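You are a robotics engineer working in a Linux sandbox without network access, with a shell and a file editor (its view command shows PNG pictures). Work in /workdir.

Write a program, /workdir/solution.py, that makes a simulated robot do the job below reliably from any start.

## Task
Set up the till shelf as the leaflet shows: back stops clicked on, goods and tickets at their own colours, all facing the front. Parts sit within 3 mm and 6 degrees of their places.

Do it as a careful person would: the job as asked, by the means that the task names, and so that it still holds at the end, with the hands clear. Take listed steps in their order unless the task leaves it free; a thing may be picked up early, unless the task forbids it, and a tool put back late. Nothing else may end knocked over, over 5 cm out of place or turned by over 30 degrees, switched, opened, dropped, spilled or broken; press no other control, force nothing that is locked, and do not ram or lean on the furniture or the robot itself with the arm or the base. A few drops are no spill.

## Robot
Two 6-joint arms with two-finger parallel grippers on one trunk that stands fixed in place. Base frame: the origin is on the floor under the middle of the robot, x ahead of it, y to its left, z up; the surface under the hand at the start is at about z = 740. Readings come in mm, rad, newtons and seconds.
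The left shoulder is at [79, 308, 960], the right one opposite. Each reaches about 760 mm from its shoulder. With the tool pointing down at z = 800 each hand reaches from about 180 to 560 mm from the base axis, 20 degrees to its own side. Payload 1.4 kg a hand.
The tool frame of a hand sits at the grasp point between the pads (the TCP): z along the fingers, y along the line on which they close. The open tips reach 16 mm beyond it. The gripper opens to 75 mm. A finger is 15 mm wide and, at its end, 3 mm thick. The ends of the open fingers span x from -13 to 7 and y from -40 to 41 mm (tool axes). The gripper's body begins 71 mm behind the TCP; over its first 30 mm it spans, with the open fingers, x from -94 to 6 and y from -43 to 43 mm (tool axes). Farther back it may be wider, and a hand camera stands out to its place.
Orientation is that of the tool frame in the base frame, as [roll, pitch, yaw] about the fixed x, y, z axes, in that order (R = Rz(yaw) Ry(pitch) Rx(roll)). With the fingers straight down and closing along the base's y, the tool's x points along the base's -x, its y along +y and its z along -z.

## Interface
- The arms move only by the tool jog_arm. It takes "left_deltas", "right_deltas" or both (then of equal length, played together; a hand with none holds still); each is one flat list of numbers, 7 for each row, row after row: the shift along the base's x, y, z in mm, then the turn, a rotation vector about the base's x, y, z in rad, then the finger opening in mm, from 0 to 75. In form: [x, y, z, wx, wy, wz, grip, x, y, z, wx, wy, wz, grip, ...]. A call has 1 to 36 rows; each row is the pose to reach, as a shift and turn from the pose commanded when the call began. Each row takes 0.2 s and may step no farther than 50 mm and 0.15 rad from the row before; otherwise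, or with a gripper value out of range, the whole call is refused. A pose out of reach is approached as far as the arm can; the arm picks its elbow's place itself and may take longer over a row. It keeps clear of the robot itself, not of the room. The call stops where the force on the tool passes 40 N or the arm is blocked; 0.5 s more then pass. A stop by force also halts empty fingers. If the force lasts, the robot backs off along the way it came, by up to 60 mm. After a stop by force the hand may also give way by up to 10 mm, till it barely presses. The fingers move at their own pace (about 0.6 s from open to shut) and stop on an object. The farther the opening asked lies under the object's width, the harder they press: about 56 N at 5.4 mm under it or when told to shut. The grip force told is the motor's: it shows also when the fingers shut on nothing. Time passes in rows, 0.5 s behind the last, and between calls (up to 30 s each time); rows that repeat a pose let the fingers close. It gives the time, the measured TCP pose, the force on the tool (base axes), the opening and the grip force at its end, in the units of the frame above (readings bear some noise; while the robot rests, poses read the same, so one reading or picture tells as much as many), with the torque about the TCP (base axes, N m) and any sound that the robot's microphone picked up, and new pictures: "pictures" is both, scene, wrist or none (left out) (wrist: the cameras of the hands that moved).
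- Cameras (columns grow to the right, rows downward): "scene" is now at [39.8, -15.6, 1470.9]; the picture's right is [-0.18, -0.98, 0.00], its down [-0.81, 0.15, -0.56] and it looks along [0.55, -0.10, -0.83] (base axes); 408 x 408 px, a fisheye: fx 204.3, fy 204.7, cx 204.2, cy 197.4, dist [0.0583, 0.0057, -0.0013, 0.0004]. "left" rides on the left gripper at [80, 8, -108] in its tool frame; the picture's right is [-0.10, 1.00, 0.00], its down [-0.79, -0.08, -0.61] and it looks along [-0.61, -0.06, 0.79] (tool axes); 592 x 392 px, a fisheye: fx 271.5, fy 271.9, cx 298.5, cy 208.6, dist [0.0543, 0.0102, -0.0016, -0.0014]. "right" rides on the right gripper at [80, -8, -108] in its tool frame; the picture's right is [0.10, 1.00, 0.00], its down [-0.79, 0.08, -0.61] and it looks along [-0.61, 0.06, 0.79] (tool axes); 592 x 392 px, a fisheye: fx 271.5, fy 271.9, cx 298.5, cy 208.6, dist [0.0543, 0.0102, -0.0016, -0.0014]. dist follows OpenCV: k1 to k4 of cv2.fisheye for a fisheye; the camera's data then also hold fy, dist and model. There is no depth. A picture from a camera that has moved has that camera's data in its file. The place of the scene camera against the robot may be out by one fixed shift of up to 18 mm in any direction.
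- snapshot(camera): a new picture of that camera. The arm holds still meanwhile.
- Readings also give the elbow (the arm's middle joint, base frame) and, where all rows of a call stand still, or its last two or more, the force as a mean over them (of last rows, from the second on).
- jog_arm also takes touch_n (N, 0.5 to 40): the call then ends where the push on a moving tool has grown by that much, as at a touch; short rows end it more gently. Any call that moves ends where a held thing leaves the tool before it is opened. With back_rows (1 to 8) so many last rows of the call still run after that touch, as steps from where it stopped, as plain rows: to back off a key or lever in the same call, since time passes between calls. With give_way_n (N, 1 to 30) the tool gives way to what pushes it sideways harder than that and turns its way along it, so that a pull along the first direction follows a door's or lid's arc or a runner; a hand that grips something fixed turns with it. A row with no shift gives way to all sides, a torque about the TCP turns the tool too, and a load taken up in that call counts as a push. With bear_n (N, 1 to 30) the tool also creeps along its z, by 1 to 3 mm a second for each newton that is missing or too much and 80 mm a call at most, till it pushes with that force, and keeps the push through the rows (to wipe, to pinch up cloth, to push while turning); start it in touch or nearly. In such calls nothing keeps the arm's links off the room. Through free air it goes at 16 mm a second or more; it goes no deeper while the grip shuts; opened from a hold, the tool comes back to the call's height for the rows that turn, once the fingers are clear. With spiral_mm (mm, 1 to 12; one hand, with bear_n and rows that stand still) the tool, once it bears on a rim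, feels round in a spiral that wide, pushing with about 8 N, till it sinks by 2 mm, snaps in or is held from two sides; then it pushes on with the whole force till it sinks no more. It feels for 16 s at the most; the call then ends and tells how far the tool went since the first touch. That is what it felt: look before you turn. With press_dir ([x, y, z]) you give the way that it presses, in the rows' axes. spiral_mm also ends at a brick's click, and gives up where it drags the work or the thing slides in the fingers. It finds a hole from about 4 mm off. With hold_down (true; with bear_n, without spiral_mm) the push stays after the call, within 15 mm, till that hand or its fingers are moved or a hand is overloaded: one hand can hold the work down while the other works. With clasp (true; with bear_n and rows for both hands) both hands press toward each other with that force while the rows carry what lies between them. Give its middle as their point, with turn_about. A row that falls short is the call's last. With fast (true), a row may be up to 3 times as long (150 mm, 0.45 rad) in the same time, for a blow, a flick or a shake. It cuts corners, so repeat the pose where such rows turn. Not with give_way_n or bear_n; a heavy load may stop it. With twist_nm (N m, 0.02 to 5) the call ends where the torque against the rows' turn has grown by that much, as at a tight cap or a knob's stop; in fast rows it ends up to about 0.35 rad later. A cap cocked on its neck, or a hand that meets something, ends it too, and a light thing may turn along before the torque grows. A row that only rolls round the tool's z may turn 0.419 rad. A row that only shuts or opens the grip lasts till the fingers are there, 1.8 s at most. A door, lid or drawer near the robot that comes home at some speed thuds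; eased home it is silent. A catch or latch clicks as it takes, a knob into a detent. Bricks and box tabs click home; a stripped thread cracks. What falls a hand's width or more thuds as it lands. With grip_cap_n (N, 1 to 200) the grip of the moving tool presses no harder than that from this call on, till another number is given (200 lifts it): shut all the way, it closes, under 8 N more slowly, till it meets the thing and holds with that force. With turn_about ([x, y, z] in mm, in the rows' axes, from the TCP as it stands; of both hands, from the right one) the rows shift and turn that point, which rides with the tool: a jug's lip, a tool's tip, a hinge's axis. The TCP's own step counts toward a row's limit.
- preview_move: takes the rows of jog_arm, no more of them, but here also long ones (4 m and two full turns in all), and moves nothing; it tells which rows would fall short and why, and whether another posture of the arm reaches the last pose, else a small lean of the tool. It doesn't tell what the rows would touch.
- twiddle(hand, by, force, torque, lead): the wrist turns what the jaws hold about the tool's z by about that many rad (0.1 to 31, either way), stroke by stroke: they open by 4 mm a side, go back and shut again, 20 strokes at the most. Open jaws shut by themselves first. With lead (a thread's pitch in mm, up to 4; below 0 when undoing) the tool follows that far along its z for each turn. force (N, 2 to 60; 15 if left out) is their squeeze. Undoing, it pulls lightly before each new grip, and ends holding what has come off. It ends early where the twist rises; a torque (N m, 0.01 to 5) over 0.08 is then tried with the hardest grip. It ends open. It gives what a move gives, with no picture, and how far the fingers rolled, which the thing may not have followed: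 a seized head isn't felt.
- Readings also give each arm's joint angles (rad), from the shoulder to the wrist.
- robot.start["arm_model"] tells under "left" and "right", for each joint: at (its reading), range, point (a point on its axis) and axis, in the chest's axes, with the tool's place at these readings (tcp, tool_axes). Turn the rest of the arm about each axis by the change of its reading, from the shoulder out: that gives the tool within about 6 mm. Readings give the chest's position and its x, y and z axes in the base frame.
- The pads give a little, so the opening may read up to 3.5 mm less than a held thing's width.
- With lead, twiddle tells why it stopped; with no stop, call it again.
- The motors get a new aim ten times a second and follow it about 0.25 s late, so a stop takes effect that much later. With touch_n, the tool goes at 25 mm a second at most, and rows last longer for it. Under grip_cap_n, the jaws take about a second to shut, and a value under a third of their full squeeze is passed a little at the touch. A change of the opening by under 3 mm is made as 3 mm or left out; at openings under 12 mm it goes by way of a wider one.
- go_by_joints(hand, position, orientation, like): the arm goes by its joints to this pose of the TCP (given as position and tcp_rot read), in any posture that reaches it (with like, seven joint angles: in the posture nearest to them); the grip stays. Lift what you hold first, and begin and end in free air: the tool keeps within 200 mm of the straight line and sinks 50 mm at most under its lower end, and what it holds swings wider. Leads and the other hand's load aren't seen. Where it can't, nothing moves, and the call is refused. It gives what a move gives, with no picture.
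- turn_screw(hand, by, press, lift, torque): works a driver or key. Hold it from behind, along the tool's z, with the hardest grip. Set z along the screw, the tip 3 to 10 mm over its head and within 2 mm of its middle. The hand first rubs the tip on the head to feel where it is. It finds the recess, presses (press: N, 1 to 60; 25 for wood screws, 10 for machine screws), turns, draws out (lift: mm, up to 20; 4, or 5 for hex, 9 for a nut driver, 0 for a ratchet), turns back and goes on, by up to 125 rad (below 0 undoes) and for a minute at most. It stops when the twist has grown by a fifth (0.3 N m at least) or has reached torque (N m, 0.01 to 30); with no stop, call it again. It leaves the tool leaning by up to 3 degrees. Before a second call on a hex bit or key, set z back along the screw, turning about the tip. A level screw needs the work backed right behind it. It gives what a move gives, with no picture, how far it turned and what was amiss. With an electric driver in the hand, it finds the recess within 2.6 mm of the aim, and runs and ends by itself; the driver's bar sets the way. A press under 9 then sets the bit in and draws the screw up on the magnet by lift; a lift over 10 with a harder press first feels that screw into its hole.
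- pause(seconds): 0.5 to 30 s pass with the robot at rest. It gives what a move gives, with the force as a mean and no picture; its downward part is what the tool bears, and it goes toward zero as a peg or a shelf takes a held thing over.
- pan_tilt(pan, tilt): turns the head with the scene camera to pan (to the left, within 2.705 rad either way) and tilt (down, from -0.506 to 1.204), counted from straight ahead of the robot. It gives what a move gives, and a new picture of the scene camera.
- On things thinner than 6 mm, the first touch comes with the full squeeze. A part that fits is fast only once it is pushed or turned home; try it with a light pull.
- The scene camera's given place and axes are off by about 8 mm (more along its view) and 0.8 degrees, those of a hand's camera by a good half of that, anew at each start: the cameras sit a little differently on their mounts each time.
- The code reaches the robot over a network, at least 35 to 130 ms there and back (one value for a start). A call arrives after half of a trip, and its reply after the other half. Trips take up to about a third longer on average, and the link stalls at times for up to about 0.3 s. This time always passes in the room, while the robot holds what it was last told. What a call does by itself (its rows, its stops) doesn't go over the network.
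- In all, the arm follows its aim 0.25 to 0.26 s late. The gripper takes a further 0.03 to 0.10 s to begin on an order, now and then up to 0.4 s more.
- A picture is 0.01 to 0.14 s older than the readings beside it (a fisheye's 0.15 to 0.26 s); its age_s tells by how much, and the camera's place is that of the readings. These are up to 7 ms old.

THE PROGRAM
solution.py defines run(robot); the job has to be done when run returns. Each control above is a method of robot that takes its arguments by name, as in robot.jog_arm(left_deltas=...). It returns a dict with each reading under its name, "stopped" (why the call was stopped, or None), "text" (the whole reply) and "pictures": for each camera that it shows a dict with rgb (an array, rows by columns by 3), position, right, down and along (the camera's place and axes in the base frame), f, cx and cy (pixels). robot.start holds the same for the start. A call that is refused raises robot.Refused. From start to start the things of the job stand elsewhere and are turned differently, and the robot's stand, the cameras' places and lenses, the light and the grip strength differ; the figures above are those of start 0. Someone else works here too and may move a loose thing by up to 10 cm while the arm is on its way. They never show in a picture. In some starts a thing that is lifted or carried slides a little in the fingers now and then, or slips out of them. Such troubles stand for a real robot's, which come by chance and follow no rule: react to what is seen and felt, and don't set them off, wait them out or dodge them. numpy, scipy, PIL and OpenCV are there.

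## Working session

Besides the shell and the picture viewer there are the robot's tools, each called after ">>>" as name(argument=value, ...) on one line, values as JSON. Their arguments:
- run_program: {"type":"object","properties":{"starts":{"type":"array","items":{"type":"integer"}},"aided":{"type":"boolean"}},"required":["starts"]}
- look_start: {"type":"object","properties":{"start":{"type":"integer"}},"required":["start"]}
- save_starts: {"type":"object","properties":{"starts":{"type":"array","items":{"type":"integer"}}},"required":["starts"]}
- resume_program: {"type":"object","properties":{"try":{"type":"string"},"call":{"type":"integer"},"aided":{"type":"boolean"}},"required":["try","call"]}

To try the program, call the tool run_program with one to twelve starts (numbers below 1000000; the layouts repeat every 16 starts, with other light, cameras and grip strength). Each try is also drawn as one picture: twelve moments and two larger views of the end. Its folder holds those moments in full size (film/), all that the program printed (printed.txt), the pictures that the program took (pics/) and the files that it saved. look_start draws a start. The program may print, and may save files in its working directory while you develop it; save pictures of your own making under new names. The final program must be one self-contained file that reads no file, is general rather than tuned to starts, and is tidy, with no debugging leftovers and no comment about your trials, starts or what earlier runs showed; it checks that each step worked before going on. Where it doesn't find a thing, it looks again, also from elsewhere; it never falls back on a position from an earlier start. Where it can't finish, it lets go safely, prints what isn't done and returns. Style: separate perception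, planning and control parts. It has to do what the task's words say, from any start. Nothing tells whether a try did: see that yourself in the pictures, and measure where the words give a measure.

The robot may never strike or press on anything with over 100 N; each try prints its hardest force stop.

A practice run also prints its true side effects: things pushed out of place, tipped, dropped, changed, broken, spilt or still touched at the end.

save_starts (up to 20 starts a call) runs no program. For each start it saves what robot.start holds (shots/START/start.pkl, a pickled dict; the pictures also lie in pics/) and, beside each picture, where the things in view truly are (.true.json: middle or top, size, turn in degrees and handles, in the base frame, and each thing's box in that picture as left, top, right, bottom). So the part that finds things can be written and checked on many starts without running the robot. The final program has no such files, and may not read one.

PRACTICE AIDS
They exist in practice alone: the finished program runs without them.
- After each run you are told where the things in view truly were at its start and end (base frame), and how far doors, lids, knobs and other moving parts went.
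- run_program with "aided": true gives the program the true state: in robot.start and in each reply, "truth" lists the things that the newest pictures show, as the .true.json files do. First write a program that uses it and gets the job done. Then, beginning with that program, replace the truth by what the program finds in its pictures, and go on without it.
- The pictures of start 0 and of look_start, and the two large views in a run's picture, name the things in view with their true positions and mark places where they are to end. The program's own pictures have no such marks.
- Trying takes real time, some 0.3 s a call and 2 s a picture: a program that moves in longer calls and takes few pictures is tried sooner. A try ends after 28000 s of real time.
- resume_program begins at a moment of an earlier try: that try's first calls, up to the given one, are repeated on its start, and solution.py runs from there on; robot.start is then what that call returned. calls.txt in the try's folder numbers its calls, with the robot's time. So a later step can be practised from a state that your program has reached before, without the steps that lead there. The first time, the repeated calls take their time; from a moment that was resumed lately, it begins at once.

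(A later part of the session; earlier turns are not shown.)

```bash
cd /workdir && ls && wc -l src/*.py && cat src/g_job.py
```

```text
build.py
bundle.py
dev.py
devtail.py
exp1.py
exp10.py
exp11.py
exp12.py
exp13.py
exp14.py
exp15.py
exp16.py
exp2.py
exp3.py
exp4.py
exp5.py
exp6.py
exp7.py
exp8.py
exp9.py
explore_head.py
kin.py
kin0.py
lg.py
models0.py
mont.py
ov.py
parts0.py
pics
runs
shots
show_truth.py
solution.py
src
start0
tmp
util.py
   179 src/a_geometry.py
    95 src/b_models.py
   150 src/b_models2.py
   176 src/c_vision.py
   261 src/c_vision2.py
   228 src/c_vision3.py
   104 src/d_kinematics.py
   299 src/e_planning.py
   270 src/f_control.py
   446 src/g_job.py
  2208 total
# ======================================================================================
# The job
# ======================================================================================

GATE_HOVER, GATE_EXCESS = 5.0, 4.0
PROBES = ((0, 0), (0, 0), (-1, 0), (1, 0), (0, 1), (0, -1))
CLICK_FORCES = (17, 21, 24, 27)
HEAD_POSES = ((0.2, 0.95), (0.55, 0.95), (-0.25, 0.95))
SWEEP_POINTS = ((560, -330), (560, -80), (560, 150), (560, 380), (500, 620))
TRIES_IN_ALL, TRIES_IN_A_ROW, TRIES_LOST_BY_IMPASSE = 80, 4, 8


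def weighting(axes, leeway, way=None):
    """Weighs a twist by the leeway in a part's axes. With a way down, the miss counts where that way ends."""
    weights = np.kron(np.eye(2), axes[:3, :3].T)
    if way is not None:
        weights[:2, 2] += weights[:2, :3] @ (way + UP)
    return weights / np.reshape(leeway, (6, 1))


class Job:
    def __init__(self, robot):
        self.robot = robot
        self.arms = {side: Arm(robot, side) for side in SIGN}
        self.models = [arm.model for arm in self.arms.values()]
        self.bench, self.steps, self.goals = None, [], []
        self.setback, self.lost, self.tries_left = None, [], TRIES_IN_ALL

    # ---- getting about

    def room(self, arm):
        return Room([thing for thing in self.bench.things if thing is not arm.load], arm.model)

    def go(self, arm, joints):
        for other in self.arms.values():
            if other is not arm:
                self.park(other)
        self.route(arm, joints)

    def route(self, arm, joints):
        vias = plan_route(arm.model, self.room(arm), arm.joints, joints, arm.balls())
        log('route', arm, vias)  # dev
        if vias is None:
            raise Setback('there is no clear route')
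        arm.travel(vias)

    def park(self, arm):
        if not arm.parked:
            self.route(arm, PARKED[arm.side])
            arm.parked = True

    def withdraw(self, arm):
        """Takes the open hand straight away from what is between its fingers."""
        _, away = way_out(arm.model, self.room(arm), arm.tool(), round(arm.asked_opening))
        arm.slide([shifted(arm.tool(), STANDOFF * unit(UP - arm.tool()[:3, 2])) if away is None else away])

    def favourite(self):
        return next((arm.model for arm in self.arms.values() if not arm.parked), None)

    # ---- looking

    def look(self, arm, focus=None):
        return self.bench.look(arm, arm.picture(), focus)

    def look_down(self, arm, point, focus=None, swing=0.0):
        self.go(arm, vantage(arm.model, point, swing=swing))
        return self.look(arm, focus)

    def scene_picture(self, pan, tilt):
        self.robot.pan_tilt(pan=pan, tilt=tilt)
        self.robot.pause(seconds=0.5)
        return Picture(self.robot.snapshot(camera='scene')['pictures']['scene'])

    def survey(self):
        """Looks over the desk with the scene camera till the shelf and all parts are found."""
        for head in HEAD_POSES:
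            if self.bench and not self.bench.missing(self.goals):
                break
            picture = self.scene_picture(*head)
            if self.bench is None:
                place, score = find_shelf(picture)
                if score < 0.45:
                    continue
                self.bench = Bench(picture, place)
                self.steps = leaflet(self.bench.shelf.place)
                self.goals = sum(self.steps, [])
            self.bench.search(self.bench.scene_view(picture), self.bench.missing(self.goals))
        log('survey', self)  # dev

    def calibrate(self, arm):
        for swing in (0.0, 0.2, -0.2):
            if not arm.model.calibrated:
                self.look_down(arm, self.bench.shelf.place[:3, 3], swing=swing)
        if not arm.model.calibrated:
            raise Setback(f'the {arm.side} camera does not find the shelf')

    def look_at(self, point, focus=None, swing=0.0):
        """Looks down on a point with the nearer hand."""
        arm = self.arms['left' if point[1] > 0 else 'right']
        self.calibrate(arm)
        return self.look_down(arm, point, focus, swing)

    def hunting_spots(self, kind):
        """Spots where the scene camera sees a part's colour astray, then spots all over the desk."""
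        for head in HEAD_POSES:
            self.clear_hands()
            yield from self.bench.scene_view(self.scene_picture(*head)).stray_spots(kind.model)
        yield from SWEEP_POINTS

    def hunt(self, kind):
        """Looks for a part that is not where it was, and may have fallen over."""
        found = any(self.bench.discover(self.look_at(np.r_[spot, DESK_Z]), kind, spot)
                    for spot in self.hunting_spots(kind))
        log('hunt', kind.name, found)  # dev
        if kind in self.lost:
            self.lost.remove(kind)
        if not found:
            raise Impasse(f'the {kind.name} is not to be found')

    def lose(self, part):
        self.bench.forget(part)
        self.lost += [part.kind] * part.kind.stands
        for goal in self.goals:
            if goal.part is part:
                goal.part = None

    # ---- taking a part

    def spare_parts(self, kinds):
        placed = [goal.part for goal in self.goals]
        return [part for part in self.bench.parts if part.kind in kinds and part not in placed]

    def choose(self, goal):
        """The part for a goal: one that is astray, or else with an eye on the goals that draw on the same parts."""
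        if goal.part:
            return goal.part
        if not self.spare_parts([goal.kind]):
            self.hunt(goal.kind)
        parts = self.spare_parts([goal.kind])
        for part in parts:
            if len(parts) == 1 or part.astray() and plan_transfer(self.models, self.bench.things, part, goal):
                return part
        kinds = [other.kind for step in self.steps if goal in step for other in step]
        pending = [other for other in self.goals if other.kind in kinds and not other.part and other is not goal]
        spare = [part for part in self.spare_parts(kinds) if not part.astray()]
        return choose_part(self.models, self.bench.things, spare, [goal] + pending)[1] or parts[0]

    def approach(self, part, goal):
        """Brings a hand close to a part, with the part in sight."""
        seen, swings, transfer = False, [0.3, -0.3], None
        for _ in range(8):
            still_fits = seen and transfer and distance_between(part.place, transfer.origin) < 20
            transfer = (plan_transfer(self.models, self.bench.things, part, goal, self.favourite())
                        or (transfer if still_fits else None))
            if transfer is None:
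                if not swings:
                    raise Impasse(f'the {part.name} cannot be taken and brought there')
                self.look_at(part.middle(), part, swings.pop())
                continue
            log('plan', transfer)  # dev
            arm = self.arms[transfer.arm.side]
            if not arm.model.calibrated:
                self.calibrate(arm)
                continue
            if seen and distance_between(arm.tool(), transfer.standoff) < 45:
                return arm, transfer
            arm.asked_opening = part.kind.opening
            self.go(arm, arm.model.reach(transfer.standoff)[0])
            seen = self.look(arm, part).shows(part)
            if not seen and not self.look_down(arm, part.middle(), part).shows(part):
                self.lose(part)
                raise Setback(f'the {part.name} is not where it was')
        raise Setback(f'the {part.name} cannot be approached')

    def pick(self, arm, transfer):
        part = transfer.part
        weights = weighting(part.place, (2 if part.kind.stands else 0.8, 2, 2, 2 * DEG, 5 * DEG, 2 * DEG))
        arm.slide([transfer.standoff] * (distance_between(arm.tool(), transfer.standoff) > 15)
                  + [part.place @ transfer.grasp])
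        self.look(arm, part)
        if distance_between(arm.tool(), part.place @ transfer.grasp) > 35:
            raise Setback(f'the {part.name} has been moved')
        arm.settle(part.place @ transfer.grasp, (0, 0, 0), weights, 4)
        if np.abs(arm.miss(part.place @ transfer.grasp, (0, 0, 0), weights)).max() > 5:
            raise Setback(f'the fingers do not come round the {part.name}')
        arm.take(part)
        for goal in self.goals:
            if goal.part is part:
                goal.part = None
                return self.lift(arm, goal)
        arm.slide([shifted(arm.tool(), LIFT * UP)])

    # ---- setting a part down

    def lift(self, arm, goal):
        """Takes the held part straight up out of a goal."""
        arm.weight = arm.load.kind.weight
        rise = goal.hover[2] - goal.offset_of(arm.load)[2]
        if rise > 5:
            arm.slide([shifted(arm.tool(), rise * UP)])

    def watch(self, arm):
        """Looks at the held part, which turns in the fingers if it is pushed onto a rim."""
        grip = arm.grip
        self.look(arm)
        if norm(difference(arm.grip, grip)[3:]) > 4 * DEG:
            raise Setback(f'the {arm.load.name} has turned in the fingers')

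    def line_up(self, arm, passage, leeway):
        """Brings the held part to where a plunge takes it through a passage."""
        way = arm.plunge_way(passage[:3, 3])
        weights = weighting(passage, np.insert(leeway, 2, 3.0), way)
        for attempt in range(4):
            tool = shifted(passage, -GATE_HOVER * way) @ inverse(arm.grip)
            if np.abs(arm.model.exactly(tool) - arm.joints).max() > 0.06:
                arm.slide([tool])
            if not arm.settle(tool, arm.grip[:3, 3], weights) and attempt > 0:
                return
            self.watch(arm)

    def pass_gate(self, arm, goal, gate, scatter):
        """Takes the held part through a gate. If it sticks, tries again to the sides, as far out as the scatter."""
        part = arm.load
        for probe in scatter * np.array(PROBES):
            if not can_place(arm.model, self.room(arm), goal, arm.grip):
                raise Setback(f'the {part.name} has slid too far in the fingers')
            self.line_up(arm, goal.at(gate.offset + np.r_[gate.leeway[:2] * probe, 0]), gate.leeway)
            log('offset', 'lined', goal, part)  # dev
            for shake in (False, True, True):
                arm.plunge(part.place[:3, 3], gate.left(part.kind, goal.offset_of(part)) + GATE_EXCESS, shake)
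                log('offset', 'plunged', goal, part)  # dev
                self.watch(arm)
                log('offset', 'seen', goal, part)  # dev
                offset = goal.offset_of(part)
                aside = (np.abs(offset[:2] - gate.offset[:2]) - gate.leeway[:2]).max()
                if gate.left(part.kind, offset) < gate.slack:
                    if gate is goal.gates[-1] and aside > 2:
                        raise Setback(f'the {part.name} has gone down beside its place')
                    return
                if aside > 1.2:
                    break
        raise Setback(f'the {part.name} does not go in')

    def seat(self, arm, goal):
        """Brings a part that is through its gates to the bottom, and pushes it home."""
        part = arm.load
        if goal.offset_of(part)[2] > 2 or part.kind is DIVIDER_KIND:
            arm.slide([goal.seat @ inverse(arm.grip)], 6)
        if goal.clicks:
            for force in CLICK_FORCES:
                arm.press(force)
                if arm.heard_click:
                    return
            raise Setback(f'the {part.name} does not click on')
        if goal.push:
            arm.press(goal.push)
        self.look(arm)
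        log('offset', 'seated', goal, part)  # dev
        offset = goal.offset_of(part)
        if goal in self.goals and (norm(offset[:2]) > 3 or offset[2] > 7):
            raise Setback(f'the {part.name} does not sit right')

    def hover(self, arm, goal):
        self.go(arm, arm.model.reach(goal.at(goal.hover) @ inverse(arm.grip))[0])
        self.look(arm)

    def lower(self, arm, goal):
        """Takes the held part to a goal and down into it."""
        for scatter in (1, 2, 3):
            try:
                self.hover(arm, goal)
                if goal in self.goals and goal.kind is GOODS_KINDS[BLUE]:
                    goal.gates[0].offset[1] = mouth(goal, [other.part for other in self.steps[0]])
                    log('mouth', goal.gates[0].offset, [_truth(other.part) for other in self.steps[0]])  # dev
                for gate in goal.gates:
                    self.pass_gate(arm, goal, gate, scatter)
                return self.seat(arm, goal)
            except Setback as setback:
                log('RETRY', setback)  # dev
                if not arm.holds():
                    raise
                if goal.clicks and arm.heard_click:
                    return
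                self.lift(arm, goal)
                if scatter == 3 or not can_place(arm.model, self.room(arm), goal, arm.grip):
                    raise setback

    def let_down(self, arm):
        """Lowers the held part onto whatever is under it, and lets it go."""
        part = arm.load
        tools = [shifted(arm.tool(), -drop * UP) for drop in range(0, 400, 2)]
        arm.slide([tools[np.argmax(self.room(arm).clearance(tools, arm.balls()) < 0.5)]])
        arm.let_go(part.kind.release)
        part.set_loose()
        self.withdraw(arm)

    def put(self, arm, goal):
        """Sets the held part into a goal, lets it go, and checks that it stays there. A part that slips out right
        over its goal is looked for in it."""
        part = arm.load
        if lies(goal.place):
            self.hover(arm, goal)
            return self.let_down(arm)
        try:
            self.lower(arm, goal)
        except Setback as setback:
            if arm.holds() or goal not in self.goals or norm(goal.offset_of(part)[:2]) > 12:
                raise
            print(f'{goal.name}: {setback}')
        arm.let_go(part.kind.release)
        goal.part, goal.done = part, goal.clicks and arm.heard_click
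        part.place = goal.settled(part)
        part.expect(part.kind.play, part.place)
        self.withdraw(arm)
        goal.viewpoint = arm, arm.joints
        if goal in self.goals:
            return self.check(goal)
        if part.kind.stands:
            part.set_loose()
        self.look(arm, part)
        if not part.kind.stands:
            part.expect(SPREAD_RACKED, part.place)

    def check(self, goal):
        """Looks at a part from where the hand left it, and in doubt from above."""
        part, (arm, joints) = goal.part, goal.viewpoint
        if arm.joints is not joints:
            self.go(arm, joints)
        seen = self.look(arm, part).shows(part)
        log('offset', 'left', goal, part)  # dev
        if not goal.clicks and (not seen or part.kind.stands and not goal.met_by(part)):
            seen = self.look_down(arm, part.place[:3, 3], part).shows(part)
            log('offset', 'again', goal, part)  # dev
        if not goal.clicks:
            goal.done = seen and goal.met_by(part)
        if not goal.done:
            raise Setback(f'the {part.name} has not stayed in its place')
        part.expect(part.kind.play, goal.settled(part))

    def check_tickets(self, step):
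        """A ticket that is let go a little off the upright sinks slowly to one side of its pocket."""
        tickets = [goal for goal in step if goal.kind in TICKET_KINDS.values()]
        if tickets:
            self.robot.pause(seconds=30)
        for goal in tickets[::-1]:
            self.check(goal)

    # ---- the whole

    def set_aside(self, arm):
        """Puts the held part back in its rack or on the desk. Failing that, lets it down where it is."""
        part = arm.load
        for rest in itertools.islice(plan_rests(arm.model, self.bench.things, part, arm.grip), 2):
            try:
                return self.put(arm, rest)
            except Setback:
                if not arm.holds():
                    raise
        self.let_down(arm)
        self.lose(part)

    def recover(self):
        """Frees the hands, takes them out of the way, and looks for what has been lost."""
        for arm in self.arms.values():
            if arm.holds():
                self.set_aside(arm)
            elif arm.load:
                self.lose(arm.load)
                arm.let_go(arm.load.kind.opening)
                self.withdraw(arm)
            elif self.room(arm).clearance([arm.tool()], arm.balls())[0] < 20:
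                self.withdraw(arm)
            if arm.command_in_doubt:
                self.park(arm)
                arm.jump(PARKED[arm.side])
        while self.lost:
            self.hunt(self.lost[-1])

    def attempt(self, name, step, *arguments):
        """Does a step, after making good the last setback. Tells whether that went well."""
        try:
            if self.setback or self.lost:
                self.recover()
            self.setback = None
            step(*arguments)
        except (Setback, self.robot.Refused) as setback:
            log('SETBACK', setback)  # dev
            print(f'{name}: {setback}')
            self.setback = setback
        return self.setback is None

    def carry(self, goal):
        part = self.choose(goal)
        if part.astray():
            self.look_at(part.middle(), part)
        elif any(other.astray() and other.overlaps(goal) for other in self.bench.parts):
            raise Impasse('a fallen part lies in the way')
        arm, transfer = self.approach(part, goal)
        self.pick(arm, transfer)
        self.put(arm, transfer.goal)

    def clear_hands(self):
        for arm in self.arms.values():
            self.park(arm)

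    def work_on(self, goal):
        for _ in range(TRIES_IN_A_ROW):
            if goal.done or self.tries_left <= 0:
                return
            self.tries_left -= 1
            self.attempt(goal.name, self.carry, goal)
            if isinstance(self.setback, (Impasse, self.robot.Refused)):
                self.tries_left -= TRIES_LOST_BY_IMPASSE
                return

    def work(self):
        """Works on the first step of the leaflet that is not done, till all are done or the tries are used up."""
        while self.tries_left > 0:
            step = next((step for step in self.steps if not all(goal.done for goal in step)), None)
            step = next(filter(lambda s: not all(g.done for g in s), ([g for g in s if not skipped(g)] for s in self.steps)), None)  # dev
            if step is None:
                return
            for goal in step:
                self.work_on(goal)
            if all(goal.done for goal in step):
                self.attempt('second look', self.check_tickets, step)

    def do(self):
        for arm in self.arms.values():
            arm.jump(PARKED[arm.side])
            arm.parked = True
        self.survey()
        if self.bench is None:
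            return print('Nothing is done: the shelf was not found.')
        self.lost = self.bench.missing(self.goals)
        self.work()
        for _ in range(3):
            if self.attempt('clearing the hands', self.clear_hands):
                break
        undone = [goal.name for goal in self.goals if not goal.done]
        undone = [goal.name for goal in self.goals if not goal.done and not skipped(goal)]  # dev
        print('Not done: ' + ', '.join(undone) if undone else 'The shelf is set up.')


def run(robot):
    Job(robot).do()
```

```bash
cd /workdir && cat src/e_planning.py src/f_control.py
```

```text
# ======================================================================================
# Planning: grasps and routes
# ======================================================================================

STAND = Model([Solid(block((-150, 178), (-480, 480), (DESK_Z, 905)), DARK)])
HAND_BALLS = np.vstack([np.c_[grid([-78, -44, -10], [-31, 0, 31], [-87]), np.full(9, 19)],
                        [(-44, 0, -125, 38), (-44, 0, -166, 44), (15, 0, -120, 16), (45, 0, -120, 18),
                         (80, 0, -108, 26), (92, 0, -124, 26)]])
STANDOFF, LIFT, TRAVEL_MARGIN = 62.0, 30.0, 18.0
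PARKED = {side: joints_for(side, pose((113, 520 * sign, 1030), tool_axes(76 * DEG * sign, 8 * DEG)))[0]
          for side, sign in SIGN.items()}


@functools.lru_cache(maxsize=None)
def hand_balls(opening):
    """The hand as balls (x, y, z, radius) in the tool's frame."""
    return np.vstack([skin(Model([Solid(shape, DARK) for shape in finger_shapes(opening)])), HAND_BALLS])


def loaded_balls(kind, grip):
    return np.vstack([hand_balls(kind.width), np.c_[apply(grip, kind.skin[:, :3]), kind.skin[:, 3]]])


class Room:
    """The desk, the robot's stand and the things on the desk, as obstacles."""

    def __init__(self, things, arm):
        self.obstacles = [(thing.model, inverse(thing.place)) for thing in things]
        self.obstacles.append((STAND, pose(-arm.errors[6:])))

    def clearance(self, tools, balls):
        """For each pose of the tool, the least gap around the balls, up to 30 mm."""
        tools = np.array(tools)
        centres = balls[:, :3] @ tools[:, :3, :3].transpose(0, 2, 1) + tools[:, None, :3, 3]
        radii = np.broadcast_to(balls[:, 3], centres.shape[:2])
        gaps = np.minimum(centres[..., 2] - DESK_Z - radii, 30)
        corners = block(*np.c_[centres.min((0, 1)) - 75, centres.max((0, 1)) + 75])
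        for model, to_model in self.obstacles:
            low, high, around = model.low.min(0), model.high.max(0), apply(to_model, corners)
            if np.all(around.min(0) < high) and np.all(around.max(0) > low):
                local = apply(to_model, centres)
                boxed = np.linalg.norm(np.maximum(np.maximum(low - local, local - high), 0), axis=2) - radii
                near = boxed <= np.maximum(gaps.min(1, keepdims=True), 0)
                if near.any():
                    gaps[near] = np.minimum(gaps[near], model.distance(local[near]) - radii[near])
        return gaps.min(1)


def tightness(gap):
    return np.inf if gap < -0.8 else max(10 - gap, 0) ** 2 / 4 + 10 * max(0.5 - gap, 0)


def way_out(arm, room, tool, opening):
    """The cost and the end of the best straight way on which the open hand leaves a pose, or comes to it."""
    best = np.inf, None
    for preference, share in enumerate((0.65, 1.0, 0.2)):
        back = unit((1 - share) * UP - share * tool[:3, 2])
        tools = [shifted(tool, back * length) for length in np.linspace(0, STANDOFF, 6)]
        if arm.reach(tools[-1])[1] >= 0:
            gaps = room.clearance(tools, hand_balls(opening))
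            cost = tightness(gaps.min()) + tightness(gaps[2:].min()) + preference
            if cost < best[0]:
                best = cost, tools[-1]
            if cost < preference + 1:
                break
    return best


class Transfer:
    """One way to bring a part to a goal: the arm, the tool's pose on the part, and where it comes from."""

    def __init__(self, arm, part, goal, grasp, standoff, cost):
        self.arm, self.part, self.origin, self.goal = arm, part, part.place, goal
        self.grasp, self.standoff, self.cost = grasp, standoff, cost


def grasp_at(kind, yaw, tilt):
    return pose(kind.hold, tool_axes(yaw, tilt)) @ pose(-kind.pad)


def front_grasps(goal):
    """The grasps, each with a cost, in which the hand camera sees a part's front and the shelf under it."""
    return [(abs(tilt - 22 * DEG) / (5 * DEG) + (max(tilt - 38 * DEG, 0) / (5 * DEG)) ** 2 + abs(yaw) / (10 * DEG),
             grasp_at(goal.kind, yaw, tilt)) for yaw, tilt in itertools.product(goal.kind.yaws, goal.kind.tilts)
            if not (goal.clicks and tilt > 46 * DEG)]


def free_grasps(arm, things, part):
    """The grasps from any side that this arm has on a part, each with a cost."""
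    room, kind, grasps = Room(things, arm), part.kind, []
    for yaw, tilt in grid(np.arange(0, 360, 15 if kind.capped else 180), np.arange(-140, 141, 5)) * DEG:
        grasp = grasp_at(kind, yaw, tilt)
        tool = part.place @ grasp
        if tool[2, 2] < -0.1 and abs(tool[2, 1]) < 0.4:
            joints, spare = arm.reach(tool)
            if spare >= 0 and way_out(arm, room, tool, kind.opening)[0] < 60:
                grasps.append((2 * np.abs(joints[4:]).sum() + 10 * abs(tool[2, 1]) + 2 * tilt ** 2, grasp))
    return sorted(grasps, key=lambda grasp: grasp[0])[:40]


def plan_direct(arm, things, part, goal, grasps):
    """The best transfer by this arm with one of these grasps, or None."""
    kind, best, options = part.kind, None, []
    others = [thing for thing in things if thing is not part]
    before, after = Room(things, arm), Room(others + [goal], arm)
    ends = [goal.place, goal.at(goal.hover), part.place, shifted(part.place, LIFT * UP)]
    for cost, grasp in grasps:
        spares = list(itertools.takewhile(lambda spare: spare >= 0, (arm.reach(end @ grasp)[1] for end in ends)))
        if len(spares) == len(ends):
            options.append((cost + max(25 - min(spares), 0) ** 2 / 100, grasp))
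    for cost, grasp in sorted(options, key=lambda option: option[0]):
        if best and cost >= best.cost:
            break
        taking, standoff = way_out(arm, before, part.place @ grasp, kind.opening)
        if taking < np.inf:
            cost += taking + way_out(arm, after, goal.place @ grasp, kind.release)[0]
            if cost < (best.cost if best else np.inf):
                best = Transfer(arm, part, goal, grasp, standoff, cost)
    return best


def resting_spots(things, part, farthest=500):
    """Free spots on the near part of the desk, which lies to both sides of the shelf, the nearest to the part first."""
    spots = grid(np.arange(350, farthest, 40.0), np.arange(-480, 721, 40.0), [DESK_Z + 10])
    shelf = next(thing for thing in things if thing.model is SHELF)
    spots = spots[np.abs(spots[:, 1] - shelf.place[1, 3]) < DESK_HALF_WIDTH - part.model.radius]
    for thing in things:
        if thing is not part:
            spots = spots[thing.model.distance(apply(inverse(thing.place), spots)) > part.model.radius + 20]
    return spots[np.argsort(np.linalg.norm(spots - part.place[:3, 3], axis=1)), :2]


def cheapest(transfers):
    return min(filter(None, transfers), key=lambda transfer: transfer.cost, default=None)


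def free_transfers(arms, things, part, choices):
    """Transfers with any grasp to places on the desk: for each choice of places in turn, the best three."""
    grasps = {arm: free_grasps(arm, things, part) for arm in arms}
    for places in choices:
        transfers = list(filter(None, (plan_direct(arm, things, part, resting_goal(part.kind, place), grasps[arm])
                                       for arm in arms if grasps[arm] for place in places)))
        for transfer in transfers:
            transfer.cost += norm((transfer.goal.place - part.place)[:2, 3]) / 25
        yield from sorted((transfer for transfer in transfers if transfer.cost < 80), key=lambda one: one.cost)[:3]


def plan_standing(arms, things, part):
    """A transfer on the desk that stands a part up or turns it toward the front, or None."""
    spots = resting_spots(things, part, 600)[:100:3]
    worst = np.inf if lies(part.place) else abs(yaw_of(part.place)) - 20 * DEG
    choices = [[place for spot in spots for place in standing(spot, {-yaw, yaw})]
               for yaw in np.arange(0, 181, 22.5) * DEG if yaw < worst]
    return next(free_transfers(arms, things, part, choices), None)


def plan_laying(arms, things, part):
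    """A transfer that lays a fallen part down where it can be stood up, or None."""
    spots, others = resting_spots(things, part, 480)[:60:3], [thing for thing in things if thing is not part]
    flat = Rotation.align_vectors([(-1, 0, 0), UP], [UP, part.place[2, :3]], (np.inf, 1))[0].as_matrix()
    choices = [[lying(part.model, turn(side * heading * UP) @ flat, spot) for spot in spots for side in (-1, 1)]
               for heading in np.array([70, 100, 40, 130, 160]) * DEG]
    for transfer in free_transfers(arms, things, part, choices):
        laid = Part(part.kind, transfer.goal.place, None)
        if plan_standing(arms, others + [laid], laid):
            return transfer
    return None


def plan_transfer(arms, things, part, goal, favourite=None):
    """A transfer to the goal, or to a spot on the desk that is a step toward it, or None."""
    def best_of(things, part, goal):
        transfers = list(filter(None, (plan_direct(arm, things, part, goal, front_grasps(goal)) for arm in arms)))
        for transfer in transfers:
            transfer.cost += 6 * (favourite is not None and transfer.arm is not favourite)
        return cheapest(transfers)

    if part.kind.stands and lies(part.place):
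        return plan_standing(arms, things, part) or plan_laying(arms, things, part)
    if part.kind.stands and abs(yaw_of(part.place)) > 95 * DEG:
        return plan_standing(arms, things, part)
    direct = best_of(things, part, goal)
    if direct:
        return direct
    relays, others = [], [thing for thing in things if thing is not part]
    spots = resting_spots(things, part)
    for spot in spots[np.argsort(np.linalg.norm(spots - (part.place[:2, 3] + goal.place[:2, 3]) / 2, axis=1))]:
        rest = resting_goal(part.kind, upright(*spot, DESK_Z, yaw_of(goal.place)))
        rested = Part(part.kind, rest.place, None)
        second = best_of(others + [rested], rested, goal)
        first = second and best_of(things, part, rest)
        if first:
            first.cost += second.cost + 40
            relays.append(first)
            if len(relays) == 6:
                break
    if not relays and part.kind.stands and abs(yaw_of(part.place)) > 50 * DEG:
        return plan_standing(arms, things, part)
    return cheapest(relays)


def choose_part(arms, things, parts, goals, limit=np.inf):
    """The least cost, if under the limit, of filling these goals in turn, and the part for the first of them."""
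    if not goals:
        return 0.0, None
    goal, options, chosen = goals[0], [], None
    for part in parts:
        if part.kind is goal.kind:
            transfer = plan_transfer(arms, things, part, goal)
            options.append((transfer.cost if transfer else 500 + 100 * len(goals), part))
    for cost, part in sorted(options, key=lambda option: option[0]) or [(0.0, None)]:
        if cost < limit:
            after = [thing for thing in things if thing is not part] + [goal]
            cost += choose_part(arms, after, [other for other in parts if other is not part], goals[1:], limit - cost)[0]
            if cost < limit:
                limit, chosen = cost, part
    return (limit, chosen) if chosen or not options else (np.inf, None)


def can_place(arm, room, goal, grip):
    """Whether the arm reaches a goal with a part as it holds it, with room for the hand."""
    tool = goal.place @ inverse(grip)
    return arm.reach(tool)[1] > -7 and room.clearance([tool], hand_balls(goal.kind.width))[0] > -2.5


def plan_rests(arm, things, part, grip):
    """Places where a held part can be set aside, the best first."""
    room = Room([thing for thing in things if thing is not part], arm)
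    rests = [resting_goal(part.kind, place) for spot in resting_spots(things, part, 640)
             for place in standing(spot, np.array([0, -25, 25]) * DEG)]
    if not part.kind.stands and can_place(arm, room, rack_goal(part.kind, part.home), grip):
        yield rack_goal(part.kind, part.home)
    for rest in rests:
        tools = [rest.at(offset) @ inverse(grip) for offset in ((0, 0, 0), rest.hover)]
        if min(arm.reach(tool)[1] for tool in tools) > 8 and room.clearance(tools, HAND_BALLS).min() > 20:
            yield rest


def sampled(arm, vias, spacing=11.0):
    """Poses of the tool along straight lines in joint space, and the way gone up to each."""
    tools = [arm.tool(vias[0])]
    for start, end in zip(vias, vias[1:]):
        count = int(max(distance_between(arm.tool(end), tools[-1]), 250 * np.abs(end - start).max()) / spacing) + 1
        tools += [arm.tool(joints) for joints in np.linspace(start, end, count + 1)[1:]]
    return tools, np.r_[0, np.cumsum(np.linalg.norm(np.diff(np.array(tools)[:, :3, 3], axis=0), axis=1))]


def plan_route(arm, room, start, end, balls):
    """The vias in joint space of a short route that keeps clear of all things, or None."""
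    first, last = arm.tool(start), arm.tool(end)
    first_gap, last_gap = room.clearance([first, last], balls)

    def shortfall(vias):
        tools, gone = sampled(arm, [start] + vias + [end])
        needed = np.minimum(np.minimum(first_gap + 0.25 * np.maximum(gone - 25, 0),
                                       last_gap + 0.25 * np.maximum(gone[-1] - gone - 25, 0)) - 1, TRAVEL_MARGIN)
        gaps = room.clearance(tools, balls)
        return (needed - gaps + 3 * np.maximum(np.minimum(needed, 2) - gaps, 0)).max()

    def raised(tool, rise, back=0.0):
        inward = unit((shoulder(arm.side) - tool[:3, 3]) * [1, 1, 0])
        return [arm.reach(shifted(tool, rise * UP + back * inward))[0]] if rise or back else []

    def length(vias):
        return np.linalg.norm(np.diff([arm.tool(joints)[:3, 3] for joints in [start] + vias + [end]], axis=0),
                              axis=1).sum() + 25 * len(vias)

    lowest = min((tool[2, :3] @ balls[:, :3].T + tool[2, 3] - balls[:, 3]).min() for tool in (first, last))
    routes = [[]]
    for height in min(first[2, 3], last[2, 3]) - lowest + DESK_Z + np.array([70, 110, 150, 185, 230]):
        rises = [max(height - tool[2, 3], 0) for tool in (first, last)]
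        for out, into in itertools.product((0, 1, 2), repeat=2):
            routes.append(raised(first, rises[0] * (out > 0), 70 * (out == 2))
                          + raised(last, rises[1] * (into > 0), 70 * (into == 2)))
    best, best_shortfall = None, np.inf
    for vias in sorted({np.array(vias).tobytes(): vias for vias in routes}.values(), key=length):
        lacking = shortfall(vias)
        if lacking < best_shortfall:
            best, best_shortfall = vias, lacking
        if lacking < 0.5:
            return vias + [end]
    chance = np.random.default_rng(0)
    for _ in range(150):
        vias = [np.clip(via + chance.normal(0, chance.choice([0, 0.05, 0.15]), 6), JOINT_LOW + [0, 0, 0.15, 0, 0, 0],
                        JOINT_HIGH) for via in (best if len(best) > 1 else np.linspace(start, end, 5)[1:-1])]
        lacking = shortfall(vias)
        if lacking < best_shortfall:
            best, best_shortfall = vias, lacking
< truncated lines 289-302 >
...=========================================================================

STIFFNESS = np.array([80.0, 80.0, 80.0, 10.0, 10.0, 10.0]) * 1000
# By how much a joint's aim leads it: to bear the arm, at rest, and on top of that while it slides.
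SAG = np.array([0.0, -3.8, -3.0, -1.2, 0.0, 0.0]) / 1000
REST_LEAD = SAG + np.array([2.0, 0.0, 0.0, 0.0, 4.0, 4.0]) / 1000
FRICTION = np.array([7.0, 1.6, 9.8, 12.3, 14.0, 13.0]) / 1000
FRICTION_BY_LEVER = np.array([0.0, 0.051, 0.022, 0.045, 0.0, 0.0]) / 1000
# A pulse of two rows moves a joint once its lead is so many times the friction.
PULSE_THRESHOLD = np.array([1.7, 1.41, 1.28, 1.14, 1.17, 1.12])
PULSE_GAIN = np.array([0.6, 1.1, 1.05, 0.78, 0.62, 0.61])
PULSE_SCATTER = np.array([2.2, 6.5, 5.0, 3.0, 1.6, 1.7]) / 1000
KICK, PLUNGE_STEP, LIGHT_TOUCH = 0.018, 0.03, 1.0
SHAKE = np.array([(0, 0, 0, 1, 0, 0), (0, 0, 0, 0, 1, 0), (0, 0, 0, -1, 0, 0), (0, 0, 0, 0, -1, 0)] * 2)
JOINTS = np.arange(6)
JOINT_SETS = [list(chosen) for size in range(1, 7) for chosen in itertools.combinations(JOINTS, size)]
# Paces in mm for each row.
TRAVEL_PACE, NEAR_PACE, CREEP_PACE, PACE_CHANGE = 42.0, 16.0, 3.0, 11.0


class Setback(Exception):
    """A step did not work."""


class Impasse(Setback):
    """A step cannot work as things stand."""


def rows_along(arm, joints, paces):
    """Joint angles for each row along a line through these, speeding up and slowing down gently."""
    tools = [arm.tool(angles) for angles in joints]
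    lengths = np.maximum([distance_between(a, b) for a, b in zip(tools, tools[1:])],
                         np.maximum(200 * np.abs(np.diff(joints, axis=0)).max(1), 1e-3))
    marks = np.r_[0, np.cumsum(lengths)]
    gone = np.linspace(0, marks[-1], int(marks[-1] / 2) + 3)
    limit = np.array(paces, float)[np.clip(np.searchsorted(marks, gone) - 1, 0, len(paces) - 1)]
    headings = unit(np.diff(np.array(tools)[:, :3, 3], axis=0))
    straightness = np.r_[-1, np.sum(headings[1:] * headings[:-1], 1), -1]
    for mark, share in zip(marks, (0.5 + straightness / 2) ** 2):
        corner = np.argmin(np.abs(gone - mark))
        limit[corner] = min(limit[corner], CREEP_PACE + share * TRAVEL_PACE)
    limit = np.sqrt((limit ** 2 + 2 * PACE_CHANGE * np.abs(gone[:, None] - gone)).min(1))
    times = np.r_[0, np.cumsum(2 * np.diff(gone) / (limit[1:] + limit[:-1]))]
    gone = np.interp(np.linspace(0, times[-1], int(np.ceil(times[-1])) + 1), times, gone)
    return np.array([np.interp(gone, marks, column) for column in np.transpose(joints)]).T


class Arm:
    """Moves one arm by aims for its joints that make up for their friction and for the load."""

    def __init__(self, robot, side):
        self.robot, self.side = robot, side
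        picture = Picture(robot.start['pictures'][side])
        self.model = ArmModel(side, measure_mount(picture, side, robot.start[side + '_opening']))
        self.sliding_trim, self.pulse_trim = np.zeros((2, 6)), np.zeros((2, 6))
        self.joints = self.command = self.load = self.grip = self.first_grip = None
        self.asked_opening, self.held_opening, self.weight = 75.0, 0.0, 0.0
        self.parked = self.heard_click = self.command_in_doubt = False
        self._read(robot.start)

    def _read(self, reply):
        sign = SIGN[self.side]
        self.read_tool = pose(reply[self.side + '_position'],
                              Rotation.from_euler('xyz', reply[self.side + '_tcp_rot']).as_matrix())
        angles = np.delete(reply[self.side + '_joint angles'], 2) - [0, 0, 0, 0, np.pi / 2, 0]
        joints = (angles * [-sign, 1, 1, 1, sign, -sign] + joints_for(self.side, self.read_tool, np.inf)[0]) / 2
        if self.joints is not None:
            self.model.wander(joints - self.joints)
        self.joints, self.opening = joints, reply[self.side + '_opening']
        self.heard_click |= bool(re.search('heard:.*(snap|click)', reply['text']))
        if self.load:
            self.load.place = self.tool() @ self.grip

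    def tool(self):
        return self.model.tool(self.joints)

    def balls(self):
        return loaded_balls(self.load.kind, self.grip) if self.load else hand_balls(round(self.asked_opening))

    def picture(self):
        return Picture(self.robot.snapshot(camera=self.side)['pictures'][self.side])

    def jump(self, joints):
        """Lets the robot take the arm to a posture through free air."""
        tool, sign = tool_at(self.side, joints), SIGN[self.side]
        like = np.insert(joints * [-sign, 1, 1, 1, sign, -sign] + [0, 0, 0, 0, np.pi / 2, 0], 2, 0)
        self._read(self.robot.go_by_joints(hand=self.side, position=tool[:3, 3].tolist(), like=like.tolist(),
                                           orientation=Rotation.from_matrix(tool[:3, :3]).as_euler('xyz').tolist()))
        self.command, self.command_in_doubt = tool, False

    def _rows(self, tools):
        """The rows for these poses, with more between them where a step is too long even for a fast row."""
        rows = [np.zeros(6)]
        for tool in tools:
            step = difference(tool, self.command) - rows[-1]
            count = int(max(norm(step[:3]) / 140, norm(step[3:]) / 0.42)) + 1
            rows += list(np.linspace(rows[-1], rows[-1] + step, count + 1)[1:])
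        steps = np.diff(rows, axis=0)
        fast = np.linalg.norm(steps[:, :3], axis=1).max() > 49 or np.linalg.norm(steps[:, 3:], axis=1).max() > 0.147
        return [float(value) for row in rows[1:] for value in (*row, self.asked_opening)], bool(fast)

    def _send(self, aims, fast=False):
        """Plays one row for each aim, in as few calls as keep each call well under half a turn."""
        self.parked = False
        waiting = [tool_at(self.side, np.clip(aim, JOINT_LOW - 0.095, JOINT_HIGH + 0.095)) for aim in aims]
        while waiting:
            tools = [waiting.pop(0)]
            while waiting and len(tools) < 33 and norm(difference(waiting[0], self.command)[3:]) < 2.3:
                tools.append(waiting.pop(0))
            rows, long_steps = self._rows(tools)
            reply = self.robot.jog_arm(**{self.side + '_deltas': rows}, fast=fast or long_steps)
            self._read(reply)
            reset, fell_short = reply['stopped'] or 'now the measured' in reply['text'], 'out of reach' in reply['text']
            self.command = self.read_tool if reset or fell_short else tools[-1]
            self.command_in_doubt = not reset and (fell_short or self.command_in_doubt)
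            log('send', self, aims, reply)  # dev
            if reply['stopped']:
                raise Setback(f'the {self.side} arm was stopped: {reply["stopped"]}')
            if fell_short:
                raise Setback(f'the {self.side} arm has fallen short')
            if self.load and not self.holds():
                raise Setback(f'the {self.load.name} has slipped out of the fingers')

    def _bearing(self, joints, upward):
        """The lead that gives an upward force at the held part."""
        if not upward:
            return np.zeros(6)
        point = apply(self.model.tool(joints) @ self.grip, self.load.model.centre)
        return upward * self.model.rates(joints, point)[2] / STIFFNESS

    def _friction(self, joints):
        """The lead that each joint's friction takes up. It grows with the hand's lever about the joint."""
        tool, points, axes = linkage(self.side, joints)
        return FRICTION + FRICTION_BY_LEVER * np.abs(np.cross(axes, (tool[:3, 3] + points[5]) / 2 - points)[:, 2])

    def _sliding(self, joints, heading):
        """The aim that keeps the joints sliding, each in its heading of -1, 0 or 1, through this posture."""
        lead = SAG + heading * self._friction(joints) + self.sliding_trim[(heading > 0).astype(int), JOINTS]
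        return joints + np.where(heading == 0, REST_LEAD, lead) + self._bearing(joints, self.weight)

    def _rest(self, joints):
        return self._sliding(joints, np.zeros(6))

    def follow(self, vias, paces):
        """Goes along straight lines in joint space through the vias."""
        joints = rows_along(self.model, [self.joints] + list(vias), paces)
        aims, heading, held = [], np.zeros(6, int), joints[0]
        for index in range(1, len(joints)):
            ahead = joints[min(index + 1, len(joints) - 1)] - held
            moving = np.abs(ahead) > 0.003
            heading = np.where(moving, np.sign(ahead), heading).astype(int)
            held = np.where(moving, joints[index], held)
            aims.append(self._sliding(joints[index], heading))
        self._send(aims + [aims[-1], self._rest(joints[-1])])
        log('follow', self, joints, heading)  # dev
        if norm(self.model.tool(joints[-1])[:3, 3] - self.tool()[:3, 3]) > 25:
            self._send([self._rest(self.joints)], fast=True)
            raise Setback(f'the {self.side} arm is held up')
        slid = np.abs(joints[-1] - joints[max(len(joints) - 5, 0)]) > 0.015
        return np.where(slid, heading, 0), joints[-1] - self.joints

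    def travel(self, vias):
        """Goes through free air, and learns from how far the joints fell short."""
        heading, short = self.follow(vias, [TRAVEL_PACE] * len(vias))
        self.sliding_trim[(heading > 0).astype(int), JOINTS] += 0.15 * np.clip(short, -0.015, 0.015) * (heading != 0)

    def slide(self, tools, pace=NEAR_PACE):
        """Moves the tool along straight lines through these poses."""
        vias, start = [], self.tool()
        for end in tools:
            shares = np.linspace(0, 1, int(distance_between(end, start) / 12) + 2)[1:]
            vias += [self.model.exactly(nudged(start, share * difference(end, start))) for share in shares]
            start = end
        self.follow(vias, [pace] * len(vias))

    def pulse(self, change):
        """Moves joints by small angles with a short push, which their friction makes stick."""
        before, way = self.joints, (change > 0).astype(int)
        lead = SAG + np.sign(change) * PULSE_THRESHOLD * self._friction(before) + self.pulse_trim[way, JOINTS]
        lead = np.where(change == 0, REST_LEAD, lead + change / PULSE_GAIN)
        aim = before + lead + self._bearing(before, self.weight)
        self._send([aim, aim, self._rest(before + change)], fast=True)
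        log('pulse', self, change, self.joints - before, lead)  # dev
        if np.abs(change).max() < 0.05:
            short = np.clip((before + change - self.joints) / PULSE_GAIN, -0.01, 0.01)
            self.pulse_trim[way, JOINTS] += 0.3 * short * (change != 0)
            self.pulse_trim = np.clip(self.pulse_trim, -0.012, 0.012)

    def miss(self, target, point, weights):
        """The weighted twist that is left to bring the tool to the target, at a point that rides with it."""
        twist = difference(target @ pose(point), self.tool() @ pose(point))
        return weights @ twist

    def settle(self, target, point, weights, tries=6):
        """Pulses the joints that help most till the weighted miss is under one. Tells whether anything moved."""
        for attempt in range(tries):
            miss = self.miss(target, point, weights)
            log('settle', self, miss)  # dev
            if np.abs(miss).max() < 1:
                return attempt > 0
            rates = weights @ self.model.rates(self.joints, apply(self.tool(), point))
            sway, options = np.sum(rates ** 2, 0), []
            for chosen in JOINT_SETS:
                columns, change = rates[:, chosen], np.zeros(6)
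                change[chosen] = np.linalg.solve(columns.T @ columns + np.diag(0.04 * sway[chosen]), columns.T @ miss)
                scatter = sway[chosen] @ (PULSE_SCATTER[chosen] ** 2 + 0.04 * change[chosen] ** 2)
                options.append((np.sum((miss - rates @ change) ** 2) + 0.5 * scatter, change))
            left, change = min(options, key=lambda option: option[0])
            if left > miss @ miss:
                return attempt > 0
            self.pulse(change)
        return True

    def plunge_way(self, point):
        """The shift of a point for each mm that the shoulder alone lowers it."""
        rates = self.model.rates(self.joints, point)[:3, 1]
        return rates / -rates[2]

    def plunge(self, point, depth, shake=False):
        """Lowers a point by the shoulder alone, so that it goes a known way. A shaking wrist helps it past a rim."""
        shoulder_only = np.eye(6)[1] * np.sign(depth)
        angle = abs(depth / self.model.rates(self.joints, point)[2, 1])
        aim = self._sliding(self.joints + angle * shoulder_only, shoulder_only)
        ramp = [aim + lead * shoulder_only for lead in np.arange(KICK, -angle + KICK / 3, -PLUNGE_STEP)[::-1]]
        swings = SHAKE * (1.25 * self._friction(self.joints) + 0.01)
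        before = self.joints  # dev
        self._send(ramp + list(aim + KICK / 2 * shoulder_only + swings) * shake + [aim, aim], fast=True)
        log('pulse', self, angle * shoulder_only, self.joints - before, aim - before)  # dev

    def press(self, force):
        """Pushes the held part straight down on what it rests on, then eases off to a light touch."""
        self.weight = 0.0
        pushes = list(np.linspace(0, force, int(force / 5) + 2)[1:])
        leads = [self._bearing(self.joints, -push) for push in pushes + [force] + pushes[-2::-2] + [LIGHT_TOUCH]]
        friction = self._friction(self.joints)
        aims = [self.joints + SAG + lead + np.clip(lead, -friction, friction) for lead in leads]
        self._send(aims[:-1] + [self.joints + SAG + leads[-1]])

    def set_opening(self, opening, **options):
        """Moves the fingers while the arm stays where it is."""
        self.asked_opening = float(opening)
        rows = [0, 0, 0, 0, 0, 0, self.asked_opening]
        reply = self.robot.jog_arm(**{self.side + '_deltas': rows}, **options)
        self._read(reply)
        log('grip', self, reply)  # dev

    def take(self, part):
        """Closes the fingers on a part, which lines it up with them."""
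        kind = part.kind
        self.set_opening(0, grip_cap_n=kind.squeeze)
        if not max(kind.width - 4.5, 1.0) < self.opening < kind.width + 2.5:
            self.set_opening(kind.opening)
            raise Setback(f'the fingers missed the {part.name}')
        closing = (inverse(part.place) @ self.tool())[:3, 1]
        yaw = np.arctan2(-closing[0], closing[1])
        part.hold = pose(kind.hold, turn((yaw if kind.capped else np.pi * round(yaw / np.pi)) * UP))
        hold = inverse(self.tool()) @ part.place @ part.hold
        hold[1, 3] = 0
        hold[:3, :3] = turn(np.cross(hold[:3, 1], (0, 1, 0))) @ hold[:3, :3]
        self.grip = self.first_grip = hold @ inverse(part.hold)
        self.load, self.weight, self.held_opening, self.heard_click = part, kind.weight, self.opening, False

    def holds(self):
        return self.load is not None and self.opening > max(self.held_opening - 4, 1.0)

    def let_go(self, opening):
        self.load, self.weight = None, 0.0
        self.set_opening(opening)
```

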